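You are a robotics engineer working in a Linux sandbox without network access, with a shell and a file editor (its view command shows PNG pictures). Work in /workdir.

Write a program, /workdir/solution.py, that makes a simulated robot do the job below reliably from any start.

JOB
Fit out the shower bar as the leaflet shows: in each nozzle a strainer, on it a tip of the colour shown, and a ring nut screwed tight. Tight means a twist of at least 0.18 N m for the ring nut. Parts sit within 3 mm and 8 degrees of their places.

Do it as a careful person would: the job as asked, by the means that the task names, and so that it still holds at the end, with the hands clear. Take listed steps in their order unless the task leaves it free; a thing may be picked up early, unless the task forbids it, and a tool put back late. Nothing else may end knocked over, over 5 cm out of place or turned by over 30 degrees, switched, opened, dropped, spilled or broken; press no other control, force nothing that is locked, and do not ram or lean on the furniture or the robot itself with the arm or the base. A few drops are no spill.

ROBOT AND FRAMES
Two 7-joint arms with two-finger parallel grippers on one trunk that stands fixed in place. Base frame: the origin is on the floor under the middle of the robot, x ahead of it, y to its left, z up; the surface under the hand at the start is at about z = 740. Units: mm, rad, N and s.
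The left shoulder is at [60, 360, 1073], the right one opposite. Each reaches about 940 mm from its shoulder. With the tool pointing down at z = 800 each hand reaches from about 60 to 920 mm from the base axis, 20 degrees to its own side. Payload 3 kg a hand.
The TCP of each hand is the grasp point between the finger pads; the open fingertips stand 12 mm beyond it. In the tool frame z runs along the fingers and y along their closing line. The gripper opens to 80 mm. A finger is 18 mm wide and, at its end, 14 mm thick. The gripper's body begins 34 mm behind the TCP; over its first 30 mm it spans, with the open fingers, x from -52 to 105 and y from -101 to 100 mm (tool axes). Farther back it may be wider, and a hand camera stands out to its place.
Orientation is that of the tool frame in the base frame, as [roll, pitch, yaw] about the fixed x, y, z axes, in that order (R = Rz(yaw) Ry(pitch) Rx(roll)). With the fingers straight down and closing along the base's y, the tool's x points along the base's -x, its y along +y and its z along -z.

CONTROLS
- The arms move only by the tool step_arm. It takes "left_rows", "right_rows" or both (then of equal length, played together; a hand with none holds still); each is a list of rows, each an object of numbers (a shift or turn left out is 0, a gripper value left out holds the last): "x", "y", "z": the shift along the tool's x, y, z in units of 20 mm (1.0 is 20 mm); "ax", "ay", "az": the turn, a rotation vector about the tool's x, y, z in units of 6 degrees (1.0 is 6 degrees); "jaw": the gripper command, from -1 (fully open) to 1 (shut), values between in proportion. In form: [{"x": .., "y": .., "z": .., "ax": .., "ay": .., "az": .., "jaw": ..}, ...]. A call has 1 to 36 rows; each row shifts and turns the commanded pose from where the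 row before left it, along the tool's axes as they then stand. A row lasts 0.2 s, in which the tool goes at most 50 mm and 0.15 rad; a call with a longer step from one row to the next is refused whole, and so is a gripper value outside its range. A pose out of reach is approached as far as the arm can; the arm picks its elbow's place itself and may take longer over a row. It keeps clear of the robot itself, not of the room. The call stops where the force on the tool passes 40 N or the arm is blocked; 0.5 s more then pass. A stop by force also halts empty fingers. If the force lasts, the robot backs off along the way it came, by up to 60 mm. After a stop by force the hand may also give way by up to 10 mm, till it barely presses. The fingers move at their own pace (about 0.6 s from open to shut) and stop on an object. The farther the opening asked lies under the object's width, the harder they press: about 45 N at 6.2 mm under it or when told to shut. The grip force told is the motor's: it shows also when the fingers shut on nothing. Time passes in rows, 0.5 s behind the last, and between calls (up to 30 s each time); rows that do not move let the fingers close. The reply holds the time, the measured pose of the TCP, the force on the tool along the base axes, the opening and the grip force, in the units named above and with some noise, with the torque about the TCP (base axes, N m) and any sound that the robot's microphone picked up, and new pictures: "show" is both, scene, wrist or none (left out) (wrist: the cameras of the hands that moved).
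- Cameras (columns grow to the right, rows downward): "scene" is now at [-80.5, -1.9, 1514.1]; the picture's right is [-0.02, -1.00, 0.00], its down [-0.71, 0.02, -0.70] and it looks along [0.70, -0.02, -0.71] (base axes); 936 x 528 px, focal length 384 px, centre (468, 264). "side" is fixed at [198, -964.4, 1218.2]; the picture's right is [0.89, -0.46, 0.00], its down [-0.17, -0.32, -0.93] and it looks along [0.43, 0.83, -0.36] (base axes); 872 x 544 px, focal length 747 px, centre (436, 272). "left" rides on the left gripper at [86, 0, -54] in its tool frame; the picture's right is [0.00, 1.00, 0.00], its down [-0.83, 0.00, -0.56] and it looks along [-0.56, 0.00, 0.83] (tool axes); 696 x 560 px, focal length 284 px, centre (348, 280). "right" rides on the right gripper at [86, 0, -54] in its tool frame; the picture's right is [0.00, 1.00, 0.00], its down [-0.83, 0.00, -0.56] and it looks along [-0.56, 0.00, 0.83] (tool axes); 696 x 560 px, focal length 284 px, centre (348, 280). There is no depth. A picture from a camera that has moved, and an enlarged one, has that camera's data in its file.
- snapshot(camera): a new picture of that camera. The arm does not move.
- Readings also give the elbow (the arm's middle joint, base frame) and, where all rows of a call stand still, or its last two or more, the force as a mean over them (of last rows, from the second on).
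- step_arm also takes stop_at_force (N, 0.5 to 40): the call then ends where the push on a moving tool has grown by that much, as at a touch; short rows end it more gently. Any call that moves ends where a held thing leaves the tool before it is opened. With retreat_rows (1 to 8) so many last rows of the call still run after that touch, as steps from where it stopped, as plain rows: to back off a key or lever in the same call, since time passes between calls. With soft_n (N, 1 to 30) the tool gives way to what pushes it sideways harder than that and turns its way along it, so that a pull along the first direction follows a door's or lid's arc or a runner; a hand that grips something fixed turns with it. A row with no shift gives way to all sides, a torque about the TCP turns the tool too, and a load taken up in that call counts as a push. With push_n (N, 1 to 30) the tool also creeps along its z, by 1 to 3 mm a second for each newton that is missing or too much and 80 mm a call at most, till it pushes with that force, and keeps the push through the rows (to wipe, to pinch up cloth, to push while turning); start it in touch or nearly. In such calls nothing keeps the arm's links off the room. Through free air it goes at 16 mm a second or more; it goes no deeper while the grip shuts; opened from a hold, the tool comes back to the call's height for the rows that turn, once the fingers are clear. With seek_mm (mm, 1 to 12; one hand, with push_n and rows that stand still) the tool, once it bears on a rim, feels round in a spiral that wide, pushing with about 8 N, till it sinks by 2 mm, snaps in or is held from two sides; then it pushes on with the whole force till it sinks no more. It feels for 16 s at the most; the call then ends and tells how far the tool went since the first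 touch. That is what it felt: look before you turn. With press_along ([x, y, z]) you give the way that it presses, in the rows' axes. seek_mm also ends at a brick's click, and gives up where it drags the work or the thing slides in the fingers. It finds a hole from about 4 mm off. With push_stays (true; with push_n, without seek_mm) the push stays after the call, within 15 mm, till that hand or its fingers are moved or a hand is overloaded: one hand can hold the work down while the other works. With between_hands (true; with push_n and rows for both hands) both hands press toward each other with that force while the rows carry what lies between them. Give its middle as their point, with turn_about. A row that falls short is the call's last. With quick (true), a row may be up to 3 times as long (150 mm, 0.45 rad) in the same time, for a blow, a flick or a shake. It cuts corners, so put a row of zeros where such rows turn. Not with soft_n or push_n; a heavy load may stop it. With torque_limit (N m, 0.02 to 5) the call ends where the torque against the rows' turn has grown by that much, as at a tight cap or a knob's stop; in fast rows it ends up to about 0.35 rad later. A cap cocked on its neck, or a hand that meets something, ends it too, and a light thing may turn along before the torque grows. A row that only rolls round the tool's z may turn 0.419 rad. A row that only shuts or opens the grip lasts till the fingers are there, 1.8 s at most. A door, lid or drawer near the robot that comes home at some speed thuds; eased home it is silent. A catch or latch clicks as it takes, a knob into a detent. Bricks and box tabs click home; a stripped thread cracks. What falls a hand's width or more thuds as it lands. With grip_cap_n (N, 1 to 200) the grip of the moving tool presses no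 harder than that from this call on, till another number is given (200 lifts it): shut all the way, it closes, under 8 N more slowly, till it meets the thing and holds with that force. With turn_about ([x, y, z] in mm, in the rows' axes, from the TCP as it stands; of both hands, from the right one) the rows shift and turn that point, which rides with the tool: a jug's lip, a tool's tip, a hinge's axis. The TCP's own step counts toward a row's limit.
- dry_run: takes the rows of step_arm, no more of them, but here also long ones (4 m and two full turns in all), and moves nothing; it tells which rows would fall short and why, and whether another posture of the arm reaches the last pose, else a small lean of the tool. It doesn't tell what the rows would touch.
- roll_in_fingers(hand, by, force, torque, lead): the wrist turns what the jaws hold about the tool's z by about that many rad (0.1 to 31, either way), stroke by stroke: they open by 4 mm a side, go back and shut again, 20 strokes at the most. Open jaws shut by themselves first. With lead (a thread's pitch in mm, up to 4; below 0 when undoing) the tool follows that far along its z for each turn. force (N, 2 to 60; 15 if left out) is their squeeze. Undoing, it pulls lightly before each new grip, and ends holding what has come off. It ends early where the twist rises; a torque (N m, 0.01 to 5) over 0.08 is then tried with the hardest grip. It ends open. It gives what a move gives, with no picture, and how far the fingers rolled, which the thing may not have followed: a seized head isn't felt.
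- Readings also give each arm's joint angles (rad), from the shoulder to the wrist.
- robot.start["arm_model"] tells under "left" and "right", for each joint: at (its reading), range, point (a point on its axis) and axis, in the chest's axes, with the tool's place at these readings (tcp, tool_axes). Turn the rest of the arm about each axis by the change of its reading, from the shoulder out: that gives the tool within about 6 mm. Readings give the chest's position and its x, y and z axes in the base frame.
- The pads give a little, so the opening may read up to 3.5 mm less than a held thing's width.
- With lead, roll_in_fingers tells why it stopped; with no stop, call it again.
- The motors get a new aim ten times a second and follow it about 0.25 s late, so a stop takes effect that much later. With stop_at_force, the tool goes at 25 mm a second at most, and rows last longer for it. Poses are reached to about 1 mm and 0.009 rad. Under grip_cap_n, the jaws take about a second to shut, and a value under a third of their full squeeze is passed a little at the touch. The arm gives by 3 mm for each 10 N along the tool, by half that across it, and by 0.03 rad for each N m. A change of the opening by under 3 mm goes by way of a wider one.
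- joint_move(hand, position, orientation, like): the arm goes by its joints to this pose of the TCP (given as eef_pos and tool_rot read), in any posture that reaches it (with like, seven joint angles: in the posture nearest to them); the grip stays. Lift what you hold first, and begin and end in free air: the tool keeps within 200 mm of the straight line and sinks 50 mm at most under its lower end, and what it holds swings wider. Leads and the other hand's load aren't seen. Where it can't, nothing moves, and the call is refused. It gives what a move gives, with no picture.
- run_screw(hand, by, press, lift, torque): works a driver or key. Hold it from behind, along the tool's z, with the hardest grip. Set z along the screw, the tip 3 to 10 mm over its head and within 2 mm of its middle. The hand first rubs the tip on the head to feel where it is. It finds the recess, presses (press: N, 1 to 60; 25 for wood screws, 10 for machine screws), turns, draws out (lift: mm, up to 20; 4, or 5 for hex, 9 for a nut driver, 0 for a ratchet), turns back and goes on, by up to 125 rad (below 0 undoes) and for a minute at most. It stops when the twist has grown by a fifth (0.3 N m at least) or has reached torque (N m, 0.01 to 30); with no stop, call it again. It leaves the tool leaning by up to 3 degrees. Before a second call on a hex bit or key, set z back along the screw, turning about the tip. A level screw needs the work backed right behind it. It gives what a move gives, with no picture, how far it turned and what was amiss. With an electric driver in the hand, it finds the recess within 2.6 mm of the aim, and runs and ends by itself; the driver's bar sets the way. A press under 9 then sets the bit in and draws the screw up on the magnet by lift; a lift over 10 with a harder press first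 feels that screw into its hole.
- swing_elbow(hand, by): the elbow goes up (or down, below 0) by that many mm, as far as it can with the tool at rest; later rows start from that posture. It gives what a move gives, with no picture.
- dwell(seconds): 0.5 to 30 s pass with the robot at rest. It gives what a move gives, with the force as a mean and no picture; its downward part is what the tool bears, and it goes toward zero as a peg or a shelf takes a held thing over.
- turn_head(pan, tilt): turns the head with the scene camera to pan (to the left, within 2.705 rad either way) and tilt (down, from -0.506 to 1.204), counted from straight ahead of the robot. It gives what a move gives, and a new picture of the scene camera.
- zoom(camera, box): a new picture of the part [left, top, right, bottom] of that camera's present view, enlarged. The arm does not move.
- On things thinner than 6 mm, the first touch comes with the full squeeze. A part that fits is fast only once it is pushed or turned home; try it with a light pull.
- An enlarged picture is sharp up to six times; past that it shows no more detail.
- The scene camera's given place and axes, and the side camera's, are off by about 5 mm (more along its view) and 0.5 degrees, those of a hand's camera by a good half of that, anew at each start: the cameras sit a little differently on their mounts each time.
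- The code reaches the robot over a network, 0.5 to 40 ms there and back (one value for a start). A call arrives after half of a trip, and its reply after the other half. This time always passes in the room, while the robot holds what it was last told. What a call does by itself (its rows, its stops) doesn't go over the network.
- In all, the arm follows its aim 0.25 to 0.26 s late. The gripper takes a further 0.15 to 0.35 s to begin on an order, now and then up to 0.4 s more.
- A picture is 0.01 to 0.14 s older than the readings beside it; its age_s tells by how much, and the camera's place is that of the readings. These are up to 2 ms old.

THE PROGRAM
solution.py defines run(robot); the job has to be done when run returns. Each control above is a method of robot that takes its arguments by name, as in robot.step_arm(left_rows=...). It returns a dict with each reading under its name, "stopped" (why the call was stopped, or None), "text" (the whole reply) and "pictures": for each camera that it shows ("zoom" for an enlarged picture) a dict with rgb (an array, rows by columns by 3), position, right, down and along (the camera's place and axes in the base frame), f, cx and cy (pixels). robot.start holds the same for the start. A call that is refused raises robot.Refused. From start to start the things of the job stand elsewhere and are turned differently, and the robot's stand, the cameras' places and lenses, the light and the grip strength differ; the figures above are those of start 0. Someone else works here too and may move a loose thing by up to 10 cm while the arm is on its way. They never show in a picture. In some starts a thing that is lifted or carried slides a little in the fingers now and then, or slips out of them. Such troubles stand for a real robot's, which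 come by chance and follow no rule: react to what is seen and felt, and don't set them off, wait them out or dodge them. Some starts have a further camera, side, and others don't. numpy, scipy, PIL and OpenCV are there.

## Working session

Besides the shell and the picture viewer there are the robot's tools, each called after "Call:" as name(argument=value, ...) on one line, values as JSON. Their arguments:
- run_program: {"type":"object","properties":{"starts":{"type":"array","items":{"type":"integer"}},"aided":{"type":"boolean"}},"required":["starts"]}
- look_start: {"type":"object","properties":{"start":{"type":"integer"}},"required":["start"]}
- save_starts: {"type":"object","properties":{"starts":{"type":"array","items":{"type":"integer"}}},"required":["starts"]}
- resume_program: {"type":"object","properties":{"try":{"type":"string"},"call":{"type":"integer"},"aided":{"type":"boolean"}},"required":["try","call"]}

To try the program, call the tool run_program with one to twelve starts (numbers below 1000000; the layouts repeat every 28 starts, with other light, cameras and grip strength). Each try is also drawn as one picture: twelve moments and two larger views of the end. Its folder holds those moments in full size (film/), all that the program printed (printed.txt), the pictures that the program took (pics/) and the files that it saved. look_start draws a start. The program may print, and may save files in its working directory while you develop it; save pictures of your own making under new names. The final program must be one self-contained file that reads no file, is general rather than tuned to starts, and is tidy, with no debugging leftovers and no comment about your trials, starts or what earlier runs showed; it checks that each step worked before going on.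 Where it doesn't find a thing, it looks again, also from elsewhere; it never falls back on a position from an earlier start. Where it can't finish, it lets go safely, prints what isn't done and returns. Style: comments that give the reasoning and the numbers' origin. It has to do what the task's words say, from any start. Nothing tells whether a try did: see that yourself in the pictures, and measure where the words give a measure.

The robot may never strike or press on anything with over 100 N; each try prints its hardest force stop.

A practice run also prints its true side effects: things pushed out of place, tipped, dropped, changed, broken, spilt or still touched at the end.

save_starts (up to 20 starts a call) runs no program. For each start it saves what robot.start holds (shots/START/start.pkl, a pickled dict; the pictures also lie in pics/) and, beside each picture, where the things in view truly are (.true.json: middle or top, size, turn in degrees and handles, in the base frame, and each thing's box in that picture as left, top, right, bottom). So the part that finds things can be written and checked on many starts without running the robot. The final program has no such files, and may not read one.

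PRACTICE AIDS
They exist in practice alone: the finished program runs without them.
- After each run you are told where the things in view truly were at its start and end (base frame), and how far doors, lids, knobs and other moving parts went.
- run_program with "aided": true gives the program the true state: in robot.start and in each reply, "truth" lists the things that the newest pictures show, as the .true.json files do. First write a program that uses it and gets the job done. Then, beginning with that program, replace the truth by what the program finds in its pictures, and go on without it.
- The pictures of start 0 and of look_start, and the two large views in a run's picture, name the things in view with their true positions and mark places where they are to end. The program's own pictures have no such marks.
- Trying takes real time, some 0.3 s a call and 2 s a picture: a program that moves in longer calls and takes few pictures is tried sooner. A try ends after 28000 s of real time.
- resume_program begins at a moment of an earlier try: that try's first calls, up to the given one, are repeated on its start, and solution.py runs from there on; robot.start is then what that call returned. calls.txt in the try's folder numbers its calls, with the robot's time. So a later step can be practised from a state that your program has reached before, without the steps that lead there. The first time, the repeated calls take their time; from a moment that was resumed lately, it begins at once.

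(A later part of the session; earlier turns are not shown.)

```bash
cd /workdir && grep -n -E "drag|examine|PRINT|search|put_down" runs/043_start14/log.txt | cut -c1-230 | head -40; grep -n -A22 " drag Move" runs/043_start14/log.txt | cut -c1-220 | head -60
```

```text
22:  55.5  search
52: 132.7  examine red [725.4 114.6 740. ] t0.0
56: 147.8   #1 examine red [726.3 113.4 739.6] t0.1 d [ 0.86 -1.2  -0.39] s 0.67 truth [0.7 0.6 0.4] t0
76: 147.8  examine yellow [794.1  58.9 740. ] t0.0
79: 161.0   #20 examine yellow [793.3  58.5 739.4] t0.2 d [-0.84 -0.37 -0.57] s 0.29 truth [0.7 0.4 0.6] t0
99: 161.0  fetch Move(8.4 left red [726.3 113.4 739.6] t0.1 pick [723.6 113.2 759.6] y-175 l-2 op 30 put None noz None drag None)
105: 189.2  put_down
111: 200.9  drag Move(13.6 left yellow [793.3  58.5 739.4] t0.2 pick [799.8  68.6 774. ] y0 l0 op 0 put None noz None drag [23.13 86.98  0.  ])
117: 243.8   examine yellow [817.7 145.3 739.4] t0.2
120: 253.7    #42 examine yellow [816.8 144.8 739.8] t0.2 d [-0.89 -0.45  0.37] s 0.73 truth [1.2 0.2 0.2] t0
140: 253.7  fetch Move(0.8 left green [697.4 431.3 740. ] t0.0 pick [697.4 431.3 773. ] y0 l0 op 36 put [768.7 170.  824.5] y-15 l0 noz 4 drag None)
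152: 284.9  fetch Move(0.8 left green [801.3 311.7 740. ] t0.0 pick [801.3 311.7 773. ] y0 l0 op 36 put [768.9 100.  824.5] y-15 l0 noz 3 drag None)
165: 308.6  examine yellow [795.2 217.7 740. ] t0.0
168: 317.8   #71 examine yellow [795.5 213.1 738.1] t2.7 d [ 0.23 -4.58 -1.95] s 0.05 truth [ 3.2 43.5  2. ] t0
188: 317.8  fetch Move(0.8 left green [583.3 251.6 740. ] t0.0 pick [583.3 251.6 773. ] y-15 l0 op 36 put [769.   30.  824.5] y-30 l0 noz 2 drag None)
200: 345.5  fetch Move(0.8 right green [597. 158. 740.] t0.0 pick [597. 158. 773.] y45 l0 op 36 put [ 769.3 -110.   824.5] y15 l0 noz 0 drag None)
213: 380.2  fetch Move(0.8 right green [542.7 181.  740. ] t0.0 pick [542.7 181.  773. ] y45 l0 op 36 put [769.1 -40.  824.5] y30 l0 noz 1 drag None)
225: 406.0  fetch Move(0.8 right red [ 680.2 -111.3  740. ] t0.0 pick [ 680.2 -111.3  760. ] y15 l0 op 36 put [ 769.3 -110.   837.7] y15 l0 noz 0 drag None)
237: 426.5  fetch Move(0.8 left red [490.5  60.5 740. ] t0.0 pick [490.5  60.5 760. ] y-30 l0 op 36 put [768.7 170.  837.7] y-15 l0 noz 4 drag None)
250: 453.3  fetch Move(4.7 left yellow [797.6 256.9 739.9] t0.3 pick [797.7 257.  759.9] y30 l0 op 36 put [768.9 100.  837.7] y-15 l0 noz 3 drag None)
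263: 490.6  fetch Move(8.8 left yellow [816.8 144.8 739.8] t0.2 pick [820.1 144.7 760.2] y-1 l0 op 30 put None noz None drag None)
268: 506.0  put_down
274: 519.5  fetch Move(0.8 right yellow [520.2 119.7 740. ] t0.0 pick [520.2 119.7 760. ] y45 l0 op 36 put [769.1 -40.  837.7] y30 l0 noz 1 drag None)
287: 548.5  fetch Move(2.4 right blue [ 820.7 -185.7  740. ] t0.0 pick [ 820.7 -185.7  760. ] y-30 l7 op 36 put [769.   30.  837.7] y30 l7 noz 2 drag None)
299: 574.9  fetch Move(0.8 right black [ 620. -265.  740.] t0.0 pick [ 620. -265.  762.] y15 l0 op 49 put [ 769.3 -110.   825.8] y15 l0 noz 0 drag None)
392: 795.8  fetch Move(0.8 left black [647.1  10.6 740. ] t0.0 pick [647.1  10.6 762. ] y-30 l0 op 49 put [768.7 170.  825.8] y-30 l0 noz 4 drag None)
436: 934.1  fetch Move(2.3 right black [ 551.2 -247.   740. ] t0.0 pick [ 551.2 -247.   762. ] y30 l0 op 49 put [769.1 -40.  825.8] y30 l0 noz 1 drag None)
480:1065.0  fetch Move(2.4 right black [ 558.5 -242.8  740. ] t0.0 pick [ 558.5 -242.8  762. ] y-15 l7 op 49 put [769.   30.  825.8] y30 l7 noz 2 drag None)
483:1074.3  fetch Move(2.4 right black [ 761.2 -232.9  740. ] t0.0 pick [ 761.2 -232.9  762. ] y45 l7 op 49 put [769.   30.  825.8] y30 l7 noz 2 drag None)
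526:1200.6  fetch Move(5.6 left black [731.6  36.7 740. ] t0.0 pick [731.6  36.7 762. ] y-180 l-14 op 49 put [768.9 100.  825.8] y-60 l-14 noz 3 drag None)
530:1212.8   examine black [731.6  36.7 740. ] t0.0
533:1223.9    #197 examine black [729.8  29.5 739.8] t0.7 d [-1.77 -7.18 -0.19] s 0.54 truth [1.2 0.3 0.4] t0
545:1223.9  fetch Move(6.7 left black [729.8  29.5 739.8] t0.7 pick [729.8  29.7 761.8] y-180 l-21 op 49 put [768.9 100.  825.8] y45 l-21 noz 3 drag None)
554:1253.2  PRINT stopped in row 10 (left hand): the held thing left the tool; the commanded pose is now the measured one
556:1255.2  search
559:1260.1  fetch Move(1.6 left black [710.4  71.1 740. ] t0.0 pick [710.4  71.1 762. ] y-180 l0 op 49 put [768.9 100.  825.8] y-15 l0 noz 3 drag None)
563:1269.4   examine black [709.3  72.  740. ] t0.0
566:1280.2    #213 examine black [709.2  71.2 743.8] t0.6 d [-0.19 -0.82  3.81] s 0.26 truth [ 0.7  0.8 -3.6] t180
580:1280.2  fetch Move(33.3 right black [708.8  71.6 764.6] t178.4 pick [709.1  71.3 757.1] y15 l28 op 50 put None noz None drag None)
586:1303.2  put_down
111: 200.9  drag Move(13.6 left yellow [793.3  58.5 739.4] t0.2 pick [799.8  68.6 774. ] y0 l0 op 0 put None noz None drag [23.13 86.98  0.  ])
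112- 207.4   play 10 {} [612.5  63.7 863.8] y-108 l-1 err [ 0.  -0.1 -0.3] w 0.0 g 32.3 F [ 0.2 -0.3  0.6] M [ 0.01 -0.01  0.05] 
113- 210.1   play 11 {} [749.6  66.  863.2] y-29 l-1 err [-0.3 -1.3 -0.8] w 0.0 g 31.7 F [0.7 0.6 0.3] M [ 0.03 -0.01  0.02] 
114- 211.8   play 6 {} [799.2  67.6 862.7] y-0 l0 err [-0.6 -1.  -1.3] w 0.0 g 32.3 F [ 0.8  0.8 -0.3] M [0.03 0.01 0.04] 
115- 211.8   route l [799.8  68.6 864. ] y0 l0 err [-0.6 -1.  -1.3] q [ 0.5  1.1 -0.2  0.8  0.2  1.2  0.3] elb -13 wall 493
116- 212.5   play 1 {'grip_cap_n': 20} [799.2  67.6 862.8] y-0 l-0 err [-0.6 -1.  -1.2] w 0.0 g 32.4 F [0.3 0.9 0.2] M [-0.01  0.   -0.01] 
117- 243.8   examine yellow [817.7 145.3 739.4] t0.2
118- 248.8    route l [803.3 149.4 855.4] y-61 l-7 err [-0.1  0.5 -0.4] q [ 0.3  1.1 -0.   0.9 -0.1  1.3 -0.7] elb 1 wall 455
119- 253.7    route l [803.3 149.4 855.4] y29 l-7 err [ 0.3  0.2 -0. ] q [ 0.4  1.1 -0.2  0.9  0.3  1.3  0.7] elb -17 wall 459
120- 253.7    #42 examine yellow [816.8 144.8 739.8] t0.2 d [-0.89 -0.45  0.37] s 0.73 truth [1.2 0.2 0.2] t0
121- 253.7    #43 any_pose yellow [816.8 144.8 739.8] t0.2 d [-0.09  0.04 -0.22] s 0.73 truth [1.2 0.2 0.2] t0
122- 253.7    #44 any_pose yellow [816.6 145.1 758.5] t175.4 d [-0.19  0.29 -3.52] s 0.18 truth [ 2.2 -0.4  3.5] t0
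123- 253.7    #45 any_pose yellow [805.3 142.2 746. ] t77.2 d [-1.32 -1.15  0.75] s 0.12 truth [2.3 0.5 2.5] t0
124- 253.7    #46 any_pose yellow [830.9 145.9 740.3] t93.7 d [ 3.18 -1.26 -9.63] s 0.16 truth [-2.3  1.7 11.4] t0
125- 253.7    #47 any_pose yellow [812.4 135.9 742.9] t79.9 d [-1.28 -1.09  1.68] s 0.14 truth [-1.4  0.8  6.1] t0
126- 253.7    #48 any_pose yellow [825.4 153.  742.3] t95.4 d [-2.11 -0.86 -1.62] s 0.15 truth [-0.8  0.7  9.7] t0
127- 253.7    #49 any_pose yellow [819.4 141.  745. ] t53.3 d [0.34 0.34 2.05] s 0.21 truth [ 3.2 -3.5 -0.6] t0
128- 253.7    #50 any_pose yellow [810.6 155.  758. ] t132.5 d [ 0.3  -0.72  1.58] s 0.06 truth [ 5.3 -2.1  0.5] t0
129- 253.7    #51 any_pose yellow [828.3 140.2 743.8] t106.6 d [ 0.93 -0.23 -2.05] s 0.23 truth [-0.5  0.9 10.3] t0
130- 253.7    #52 any_pose yellow [806.2 148.6 745.8] t72.6 d [-1.57 -0.37  5.2 ] s 0.22 truth [2.1 0.3 1.9] t0
131- 253.7    #53 any_pose yellow [829.  143.7 744.6] t104.4 d [ 0.93  1.47 -1.01] s 0.25 truth [-0.7 -1.4  9.1] t0
132- 253.7    #54 any_pose yellow [807.4 149.9 741.7] t72.1 d [0.16 3.05 1.49] s 0.26 truth [ 0.4 -2.7  5.9] t0
133- 253.7    #55 any_pose yellow [825.7 151.4 740.8] t84.9 d [ 0.55 -0.86 -1.3 ] s 0.18 truth [0.4 1.1 9.2] t0
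```

Call:
run_program(starts=[21,22,23,24,25,26,27])

```text
start 21: the program ran to its end; ended at 1252 s after 880 calls; force stops 0; side effects: none; picture: runs/044_start21/film.png
truly, at the start (base frame, mm): nozzle strainer middle [634.0, 323.0, 758.0], turned 4.0 degrees; nozzle tip middle [682.0, -78.0, 751.0], turned -17.0 degrees; nozzle strainer middle [518.0, 32.0, 758.0], turned 150.0 degrees; nozzle tip middle [639.0, -60.0, 751.0], turned -83.0 degrees; nozzle strainer middle [771.0, 193.0, 758.0], turned -39.0 degrees; nozzle tip middle [824.0, 27.0, 751.0], turned 16.0 degrees; nozzle strainer middle [711.0, -151.0, 758.0], turned -75.0 degrees; nozzle tip middle [638.0, -20.0, 751.0], turned 3.0 degrees; nozzle strainer middle [604.0, 135.0, 758.0], turned 118.0 degrees; nozzle tip middle [740.0, 1.0, 751.0], turned 30.0 degrees; ring nut middle [730.0, -445.0, 753.0], turned -124.0 degrees; ring nut middle [550.0, -93.0, 753.0], turned -58.0 degrees; ring nut middle [664.0, -302.0, 753.0], turned -175.0 degrees; ring nut middle [843.0, -267.0, 753.0], turned 142.0 degrees; ring nut middle [574.0, -488.0, 753.0], turned -149.0 degrees; strainer holder middle [660.0, 165.0, 747.0], turned -90.0 degrees
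truly, at the end (base frame, mm): nozzle strainer middle [770.0, 70.0, 804.0], turned -13.0 degrees; nozzle tip middle [771.0, 70.0, 828.0], turned -5.0 degrees; nozzle strainer middle [771.0, -140.0, 804.0], turned 116.0 degrees; nozzle tip middle [770.0, -140.0, 828.0], turned -138.0 degrees; nozzle strainer middle [771.0, 0.0, 804.0], turned -58.0 degrees; nozzle tip middle [770.0, -71.0, 828.0], turned -43.0 degrees; nozzle strainer middle [770.0, -210.0, 804.0], turned -77.0 degrees; nozzle tip middle [771.0, 0.0, 828.0], turned -1.0 degrees; nozzle strainer middle [770.0, -71.0, 804.0], turned 100.0 degrees; nozzle tip middle [771.0, -210.0, 828.0], turned 5.0 degrees; ring nut middle [770.0, -140.0, 812.0], turned -126.0 degrees; ring nut middle [770.0, 70.0, 812.0], turned -46.0 degrees; ring nut middle [770.0, -70.0, 812.0], turned -168.0 degrees; ring nut middle [770.0, 0.0, 812.0], turned 132.0 degrees; ring nut middle [770.0, -210.0, 812.0], turned -150.0 degrees; strainer holder middle [660.0, 165.0, 747.0], turned -90.0 degrees
1252 The shower bar is fitted out.

start 22: the program ran to its end; ended at 1230 s after 837 calls; force stops 0; side effects: none; picture: runs/044_start22/film.png
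truly, at the start (base frame, mm): nozzle strainer middle [851.0, 182.0, 758.0], turned 0.0 degrees; nozzle tip middle [562.0, 309.0, 751.0], turned -56.0 degrees; nozzle strainer middle [766.0, 510.0, 758.0], turned -103.0 degrees; nozzle tip middle [781.0, 301.0, 751.0], turned -161.0 degrees; nozzle strainer middle [536.0, -84.0, 758.0], turned 148.0 degrees; nozzle tip middle [728.0, -200.0, 751.0], turned 151.0 degrees; nozzle strainer middle [827.0, 117.0, 758.0], turned 1.0 degrees; nozzle tip middle [839.0, -278.0, 751.0], turned 160.0 degrees; nozzle strainer middle [687.0, -128.0, 758.0], turned -38.0 degrees; nozzle tip middle [574.0, 63.0, 751.0], turned 99.0 degrees; ring nut middle [718.0, -2.0, 753.0], turned 103.0 degrees; ring nut middle [671.0, -337.0, 753.0], turned 162.0 degrees; ring nut middle [594.0, -180.0, 753.0], turned -8.0 degrees; ring nut middle [846.0, -83.0, 753.0], turned 102.0 degrees; ring nut middle [686.0, 65.0, 753.0], turned -86.0 degrees; strainer holder middle [660.0, 265.0, 747.0], turned -90.0 degrees
truly, at the end (base frame, mm): nozzle strainer middle [770.0, 100.0, 804.0], turned -5.0 degrees; nozzle tip middle [769.0, 170.0, 828.0], turned -83.0 degrees; nozzle strainer middle [770.0, 170.0, 804.0], turned -135.0 degrees; nozzle tip middle [770.0, 100.0, 828.0], turned 134.0 degrees; nozzle strainer middle [770.0, -40.0, 804.0], turned 144.0 degrees; nozzle tip middle [770.0, 30.0, 828.0], turned 159.0 degrees; nozzle strainer middle [770.0, 30.0, 804.0], turned 17.0 degrees; nozzle tip middle [770.0, -40.0, 828.0], turned -173.0 degrees; nozzle strainer middle [770.0, -110.0, 804.0], turned -39.0 degrees; nozzle tip middle [771.0, -110.0, 828.0], turned 66.0 degrees; ring nut middle [770.0, -40.0, 812.0], turned -68.0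 degrees; ring nut middle [770.0, 170.0, 812.0], turned -127.0 degrees; ring nut middle [770.0, -110.0, 812.0], turned -35.0 degrees; ring nut middle [770.0, 30.0, 812.0], turned 99.0 degrees; ring nut middle [770.0, 100.0, 812.0], turned -94.0 degrees; strainer holder middle [660.0, 265.0, 747.0], turned -90.0 degrees
471 stopped in row 13 (right hand): the held thing left the tool; the commanded pose is now the measured one
1230 The shower bar is fitted out.

start 23: the program ran to its end; ended at 400 s after 267 calls; force stops 0; side effects: none; picture: runs/044_start23/film.png
truly, at the start (base frame, mm): nozzle strainer middle [570.0, 164.0, 758.0], turned 85.0 degrees; nozzle tip middle [803.0, 1.0, 751.0], turned -143.0 degrees; nozzle strainer middle [682.0, 8.0, 758.0], turned -116.0 degrees; nozzle tip middle [841.0, 251.0, 751.0], turned 94.0 degrees; nozzle strainer middle [742.0, -18.0, 758.0], turned -91.0 degrees; nozzle tip middle [585.0, 15.0, 751.0], turned 9.0 degrees; nozzle strainer middle [584.0, 239.0, 758.0], turned -31.0 degrees; nozzle tip middle [678.0, -76.0, 751.0], turned -161.0 degrees; nozzle strainer middle [812.0, -164.0, 758.0], turned -109.0 degrees; nozzle tip middle [697.0, -203.0, 751.0], turned -131.0 degrees; ring nut middle [635.0, -190.0, 753.0], turned -141.0 degrees; ring nut middle [621.0, -381.0, 753.0], turned -120.0 degrees; ring nut middle [552.0, -98.0, 753.0], turned 177.0 degrees; ring nut middle [696.0, -428.0, 753.0], turned -139.0 degrees; ring nut middle [666.0, -270.0, 753.0], turned -73.0 degrees; strainer holder middle [660.0, 165.0, 747.0], turned -90.0 degrees
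truly, at the end (base frame, mm): nozzle strainer middle [770.0, 0.0, 804.0], turned 72.0 degrees; nozzle strainer middle [770.0, -140.0, 804.0], turned -118.0 degrees; nozzle tip middle [841.0, 251.0, 751.0], turned 94.0 degrees; nozzle strainer middle [770.0, -70.0, 804.0], turned -121.0 degrees; nozzle tip middle [585.0, 15.0, 751.0], turned 9.0 degrees; nozzle strainer middle [770.0, 70.0, 804.0], turned -35.0 degrees; nozzle tip middle [678.0, -76.0, 751.0], turned -161.0 degrees; nozzle strainer middle [770.0, -210.0, 804.0], turned -94.0 degrees; nozzle tip middle [770.0, -210.0, 828.0], turned -117.0 degrees; ring nut middle [635.0, -190.0, 753.0], turned -141.0 degrees; ring nut middle [621.0, -381.0, 753.0], turned -120.0 degrees; ring nut middle [552.0, -98.0, 753.0], turned 177.0 degrees; ring nut middle [696.0, -428.0, 753.0], turned -139.0 degrees; ring nut middle [666.0, -270.0, 753.0], turned -73.0 degrees; strainer holder middle [660.0, 165.0, 747.0], turned -90.0 degrees
387 Stopping: no hand can get at a red tip
400 Not done (nozzles from the right): no red tip on nozzle 5, no yellow tip on nozzle 2, no yellow tip on nozzle

start 24: the program ran to its end; ended at 636 s after 414 calls; force stops 0; side effects: none; picture: runs/044_start24/film.png
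truly, at the start (base frame, mm): nozzle strainer middle [733.0, 134.0, 758.0], turned 125.0 degrees; nozzle tip middle [522.0, 37.0, 751.0], turned 5.0 degrees; nozzle strainer middle [567.0, 57.0, 758.0], turned 118.0 degrees; nozzle tip middle [602.0, 376.0, 751.0], turned 102.0 degrees; nozzle strainer middle [563.0, 131.0, 758.0], turned 48.0 degrees; nozzle tip middle [607.0, 211.0, 751.0], turned -106.0 degrees; nozzle strainer middle [632.0, 83.0, 758.0], turned 55.0 degrees; nozzle tip middle [905.0, -187.0, 751.0], turned 56.0 degrees; nozzle strainer middle [738.0, 287.0, 758.0], turned 62.0 degrees; nozzle tip middle [836.0, -37.0, 751.0], turned 164.0 degrees; ring nut middle [829.0, 59.0, 753.0], turned 49.0 degrees; ring nut middle [718.0, 8.0, 753.0], turned -148.0 degrees; ring nut middle [652.0, -216.0, 753.0], turned 30.0 degrees; ring nut middle [719.0, -243.0, 753.0], turned -167.0 degrees; ring nut middle [606.0, -83.0, 753.0], turned -173.0 degrees; strainer holder middle [660.0, 265.0, 747.0], turned -90.0 degrees
truly, at the end (base frame, mm): nozzle strainer middle [770.0, 101.0, 804.0], turned 109.0 degrees; nozzle tip middle [770.0, -110.0, 828.0], turned -26.0 degrees; nozzle strainer middle [770.0, -110.0, 804.0], turned 87.0 degrees; nozzle tip middle [771.0, 101.0, 828.0], turned 87.0 degrees; nozzle strainer middle [770.0, 30.0, 804.0], turned 49.0 degrees; nozzle tip middle [607.0, 211.0, 751.0], turned -106.0 degrees; nozzle strainer middle [770.0, -39.0, 804.0], turned -57.0 degrees; nozzle tip middle [940.0, -168.0, 751.0], turned 61.0 degrees; nozzle strainer middle [770.0, 170.0, 804.0], turned 62.0 degrees; nozzle tip middle [770.0, 170.0, 828.0], turned 165.0 degrees; ring nut middle [462.0, -88.0, 753.0], turned 49.0 degrees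; ring nut middle [718.0, 8.0, 753.0], turned -148.0 degrees; ring nut middle [652.0, -216.0, 753.0], turned 30.0 degrees; ring nut middle [719.0, -243.0, 753.0], turned -167.0 degrees; ring nut middle [606.0, -83.0, 753.0], turned -173.0 degrees; strainer holder middle [660.0, 265.0, 747.0], turned -90.0 degrees
172 stopped in row 9 (right hand): the held thing left the tool; the commanded pose is now the measured one
346 stopped in row 9 (right hand): the held thing left the tool; the commanded pose is now the measured one
627 Stopping: no hand can get at a yellow tip
636 Not done (nozzles from the right): no yellow tip on nozzle 2, no blue tip on nozzle 3, no ring nut on nozzle 1

start 25: the program ran to its end; ended at 1466 s after 1043 calls; force stops 0; side effects: none; picture: runs/044_start25/film.png
truly, at the start (base frame, mm): nozzle strainer middle [842.0, 99.0, 758.0], turned -96.0 degrees; nozzle tip middle [738.0, -148.0, 751.0], turned 121.0 degrees; nozzle strainer middle [619.0, 148.0, 758.0], turned 111.0 degrees; nozzle tip middle [625.0, -128.0, 751.0], turned -177.0 degrees; nozzle strainer middle [574.0, 230.0, 758.0], turned 157.0 degrees; nozzle tip middle [566.0, -285.0, 751.0], turned -91.0 degrees; nozzle strainer middle [549.0, -53.0, 758.0], turned -6.0 degrees; nozzle tip middle [642.0, 38.0, 751.0], turned 93.0 degrees; nozzle strainer middle [793.0, -211.0, 758.0], turned -68.0 degrees; nozzle tip middle [648.0, -467.0, 751.0], turned 167.0 degrees; ring nut middle [696.0, -410.0, 753.0], turned -110.0 degrees; ring nut middle [848.0, -362.0, 753.0], turned -78.0 degrees; ring nut middle [923.0, -430.0, 753.0], turned -122.0 degrees; ring nut middle [671.0, -185.0, 753.0], turned 68.0 degrees; ring nut middle [672.0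, -321.0, 753.0], turned -37.0 degrees; strainer holder middle [710.0, 115.0, 747.0], turned -90.0 degrees
truly, at the end (base frame, mm): nozzle tip middle [820.0, 20.0, 828.0], turned 119.0 degrees; nozzle strainer middle [820.0, -49.0, 804.0], turned 151.0 degrees; nozzle tip middle [820.0, -189.0, 828.0], turned 178.0 degrees; nozzle strainer middle [820.0, 20.0, 804.0], turned -173.0 degrees; nozzle tip middle [820.0, -119.0, 828.0], turned -95.0 degrees; nozzle strainer middle [820.0, -189.0, 804.0], turned -23.0 degrees; nozzle tip middle [820.0, -49.0, 828.0], turned 77.0 degrees; nozzle strainer middle [821.0, -119.0, 804.0], turned -14.0 degrees; nozzle tip middle [821.0, -260.0, 828.0], turned -167.0 degrees; ring nut middle [820.0, -50.0, 812.0], turned 171.0 degrees; ring nut middle [820.0, -260.0, 812.0], turned -72.0 degrees; ring nut middle [820.0, 20.0, 812.0], turned 23.0 degrees; ring nut middle [820.0, -190.0, 812.0], turned 51.0 degrees; ring nut middle [820.0, -120.0, 812.0], turned -41.0 degrees; strainer holder middle [710.0, 115.0, 747.0], turned -90.0 degrees
128 stopped in row 14 (right hand): the held thing left the tool; the commanded pose is now the measured one
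547 stopped in row 9 (right hand): the held thing left the tool; the commanded pose is now the measured one
785 stopped in row 12 (right hand): the held thing left the tool; the commanded pose is now the measured one
1466 The shower bar is fitted out.

start 26: the program ran to its end; ended at 1569 s after 1175 calls; force stops 0; side effects: none; picture: runs/044_start26/film.png
truly, at the start (base frame, mm): nozzle strainer middle [507.0, 110.0, 758.0], turned 34.0 degrees; nozzle tip middle [613.0, -273.0, 751.0], turned 160.0 degrees; nozzle strainer middle [769.0, -62.0, 758.0], turned -58.0 degrees; nozzle tip middle [909.0, -276.0, 751.0], turned -75.0 degrees; nozzle strainer middle [709.0, -196.0, 758.0], turned 142.0 degrees; nozzle tip middle [853.0, -271.0, 751.0], turned 106.0 degrees; nozzle strainer middle [593.0, -155.0, 758.0], turned -60.0 degrees; nozzle tip middle [791.0, -422.0, 751.0], turned 130.0 degrees; nozzle strainer middle [727.0, -283.0, 758.0], turned 35.0 degrees; nozzle tip middle [732.0, -413.0, 751.0], turned -138.0 degrees; ring nut middle [945.0, -412.0, 753.0], turned -24.0 degrees; ring nut middle [731.0, -477.0, 753.0], turned 8.0 degrees; ring nut middle [710.0, -573.0, 753.0], turned 34.0 degrees; ring nut middle [562.0, -460.0, 753.0], turned 170.0 degrees; ring nut middle [693.0, -353.0, 753.0], turned -103.0 degrees; strainer holder middle [731.0, -35.0, 747.0], turned -74.0 degrees
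truly, at the end (base frame, mm): nozzle strainer middle [820.0, -30.0, 804.0], turned 134.0 degrees; nozzle tip middle [821.0, -30.0, 828.0], turned 101.0 degrees; nozzle strainer middle [820.0, -99.0, 804.0], turned -60.0 degrees; nozzle tip middle [821.0, -99.0, 828.0], turned -139.0 degrees; nozzle strainer middle [819.0, -240.0, 804.0], turned 142.0 degrees; nozzle tip middle [819.0, -170.0, 828.0], turned 83.0 degrees; nozzle strainer middle [820.0, -170.0, 804.0], turned -63.0 degrees; nozzle tip middle [820.0, -240.0, 828.0], turned 110.0 degrees; nozzle strainer middle [820.0, -310.0, 804.0], turned 34.0 degrees; nozzle tip middle [820.0, -310.0, 828.0], turned 173.0 degrees; ring nut middle [820.0, -30.0, 812.0], turned -26.0 degrees; ring nut middle [820.0, -240.0, 812.0], turned 20.0 degrees; ring nut middle [820.0, -310.0, 812.0], turned 30.0 degrees; ring nut middle [820.0, -170.0, 812.0], turned 164.0 degrees; ring nut middle [820.0, -100.0, 812.0], turned -95.0 degrees
1569 The shower bar is fitted out.

start 27: the program ran to its end; ended at 1584 s after 1127 calls; force stops 0; side effects: none; picture: runs/044_start27/film.png
truly, at the start (base frame, mm): nozzle strainer middle [571.0, 361.0, 758.0], turned -123.0 degrees; nozzle tip middle [732.0, -109.0, 751.0], turned 175.0 degrees; nozzle strainer middle [644.0, 93.0, 758.0], turned -179.0 degrees; nozzle tip middle [559.0, -1.0, 751.0], turned 122.0 degrees; nozzle strainer middle [717.0, 324.0, 758.0], turned -166.0 degrees; nozzle tip middle [782.0, -241.0, 751.0], turned 141.0 degrees; nozzle strainer middle [807.0, 130.0, 758.0], turned 124.0 degrees; nozzle tip middle [744.0, 105.0, 751.0], turned 118.0 degrees; nozzle strainer middle [494.0, 279.0, 758.0], turned -114.0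 degrees; nozzle tip middle [744.0, 52.0, 751.0], turned -6.0 degrees; ring nut middle [891.0, -143.0, 753.0], turned 64.0 degrees; ring nut middle [664.0, 5.0, 753.0], turned -70.0 degrees; ring nut middle [497.0, -310.0, 753.0], turned -105.0 degrees; ring nut middle [691.0, -215.0, 753.0], turned -71.0 degrees; ring nut middle [883.0, -237.0, 753.0], turned 136.0 degrees; strainer holder middle [660.0, 265.0, 747.0], turned -90.0 degrees
truly, at the end (base frame, mm): nozzle strainer middle [770.0, 171.0, 804.0], turned -139.0 degrees; nozzle tip middle [770.0, -109.0, 828.0], turned 155.0 degrees; nozzle strainer middle [770.0, -40.0, 804.0], turned 163.0 degrees; nozzle tip middle [769.0, -40.0, 828.0], turned 96.0 degrees; nozzle strainer middle [770.0, 100.0, 804.0], turned 174.0 degrees; nozzle tip middle [769.0, 30.0, 828.0], turned 114.0 degrees; nozzle strainer middle [770.0, -109.0, 804.0], turned 104.0 degrees; nozzle tip middle [770.0, 99.0, 828.0], turned 126.0 degrees; nozzle strainer middle [770.0, 30.0, 804.0], turned -131.0 degrees; nozzle tip middle [770.0, 171.0, 828.0], turned 5.0 degrees; ring nut middle [770.0, 170.0, 812.0], turned 34.0 degrees; ring nut middle [770.0, 100.0, 812.0], turned -92.0 degrees; ring nut middle [770.0, -110.0, 812.0], turned -111.0 degrees; ring nut middle [770.0, 30.0, 812.0], turned -75.0 degrees; ring nut middle [770.0, -40.0, 812.0], turned 131.0 degrees; strainer holder middle [660.0, 265.0, 747.0], turned -90.0 degrees
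1584 The shower bar is fitted out.
```

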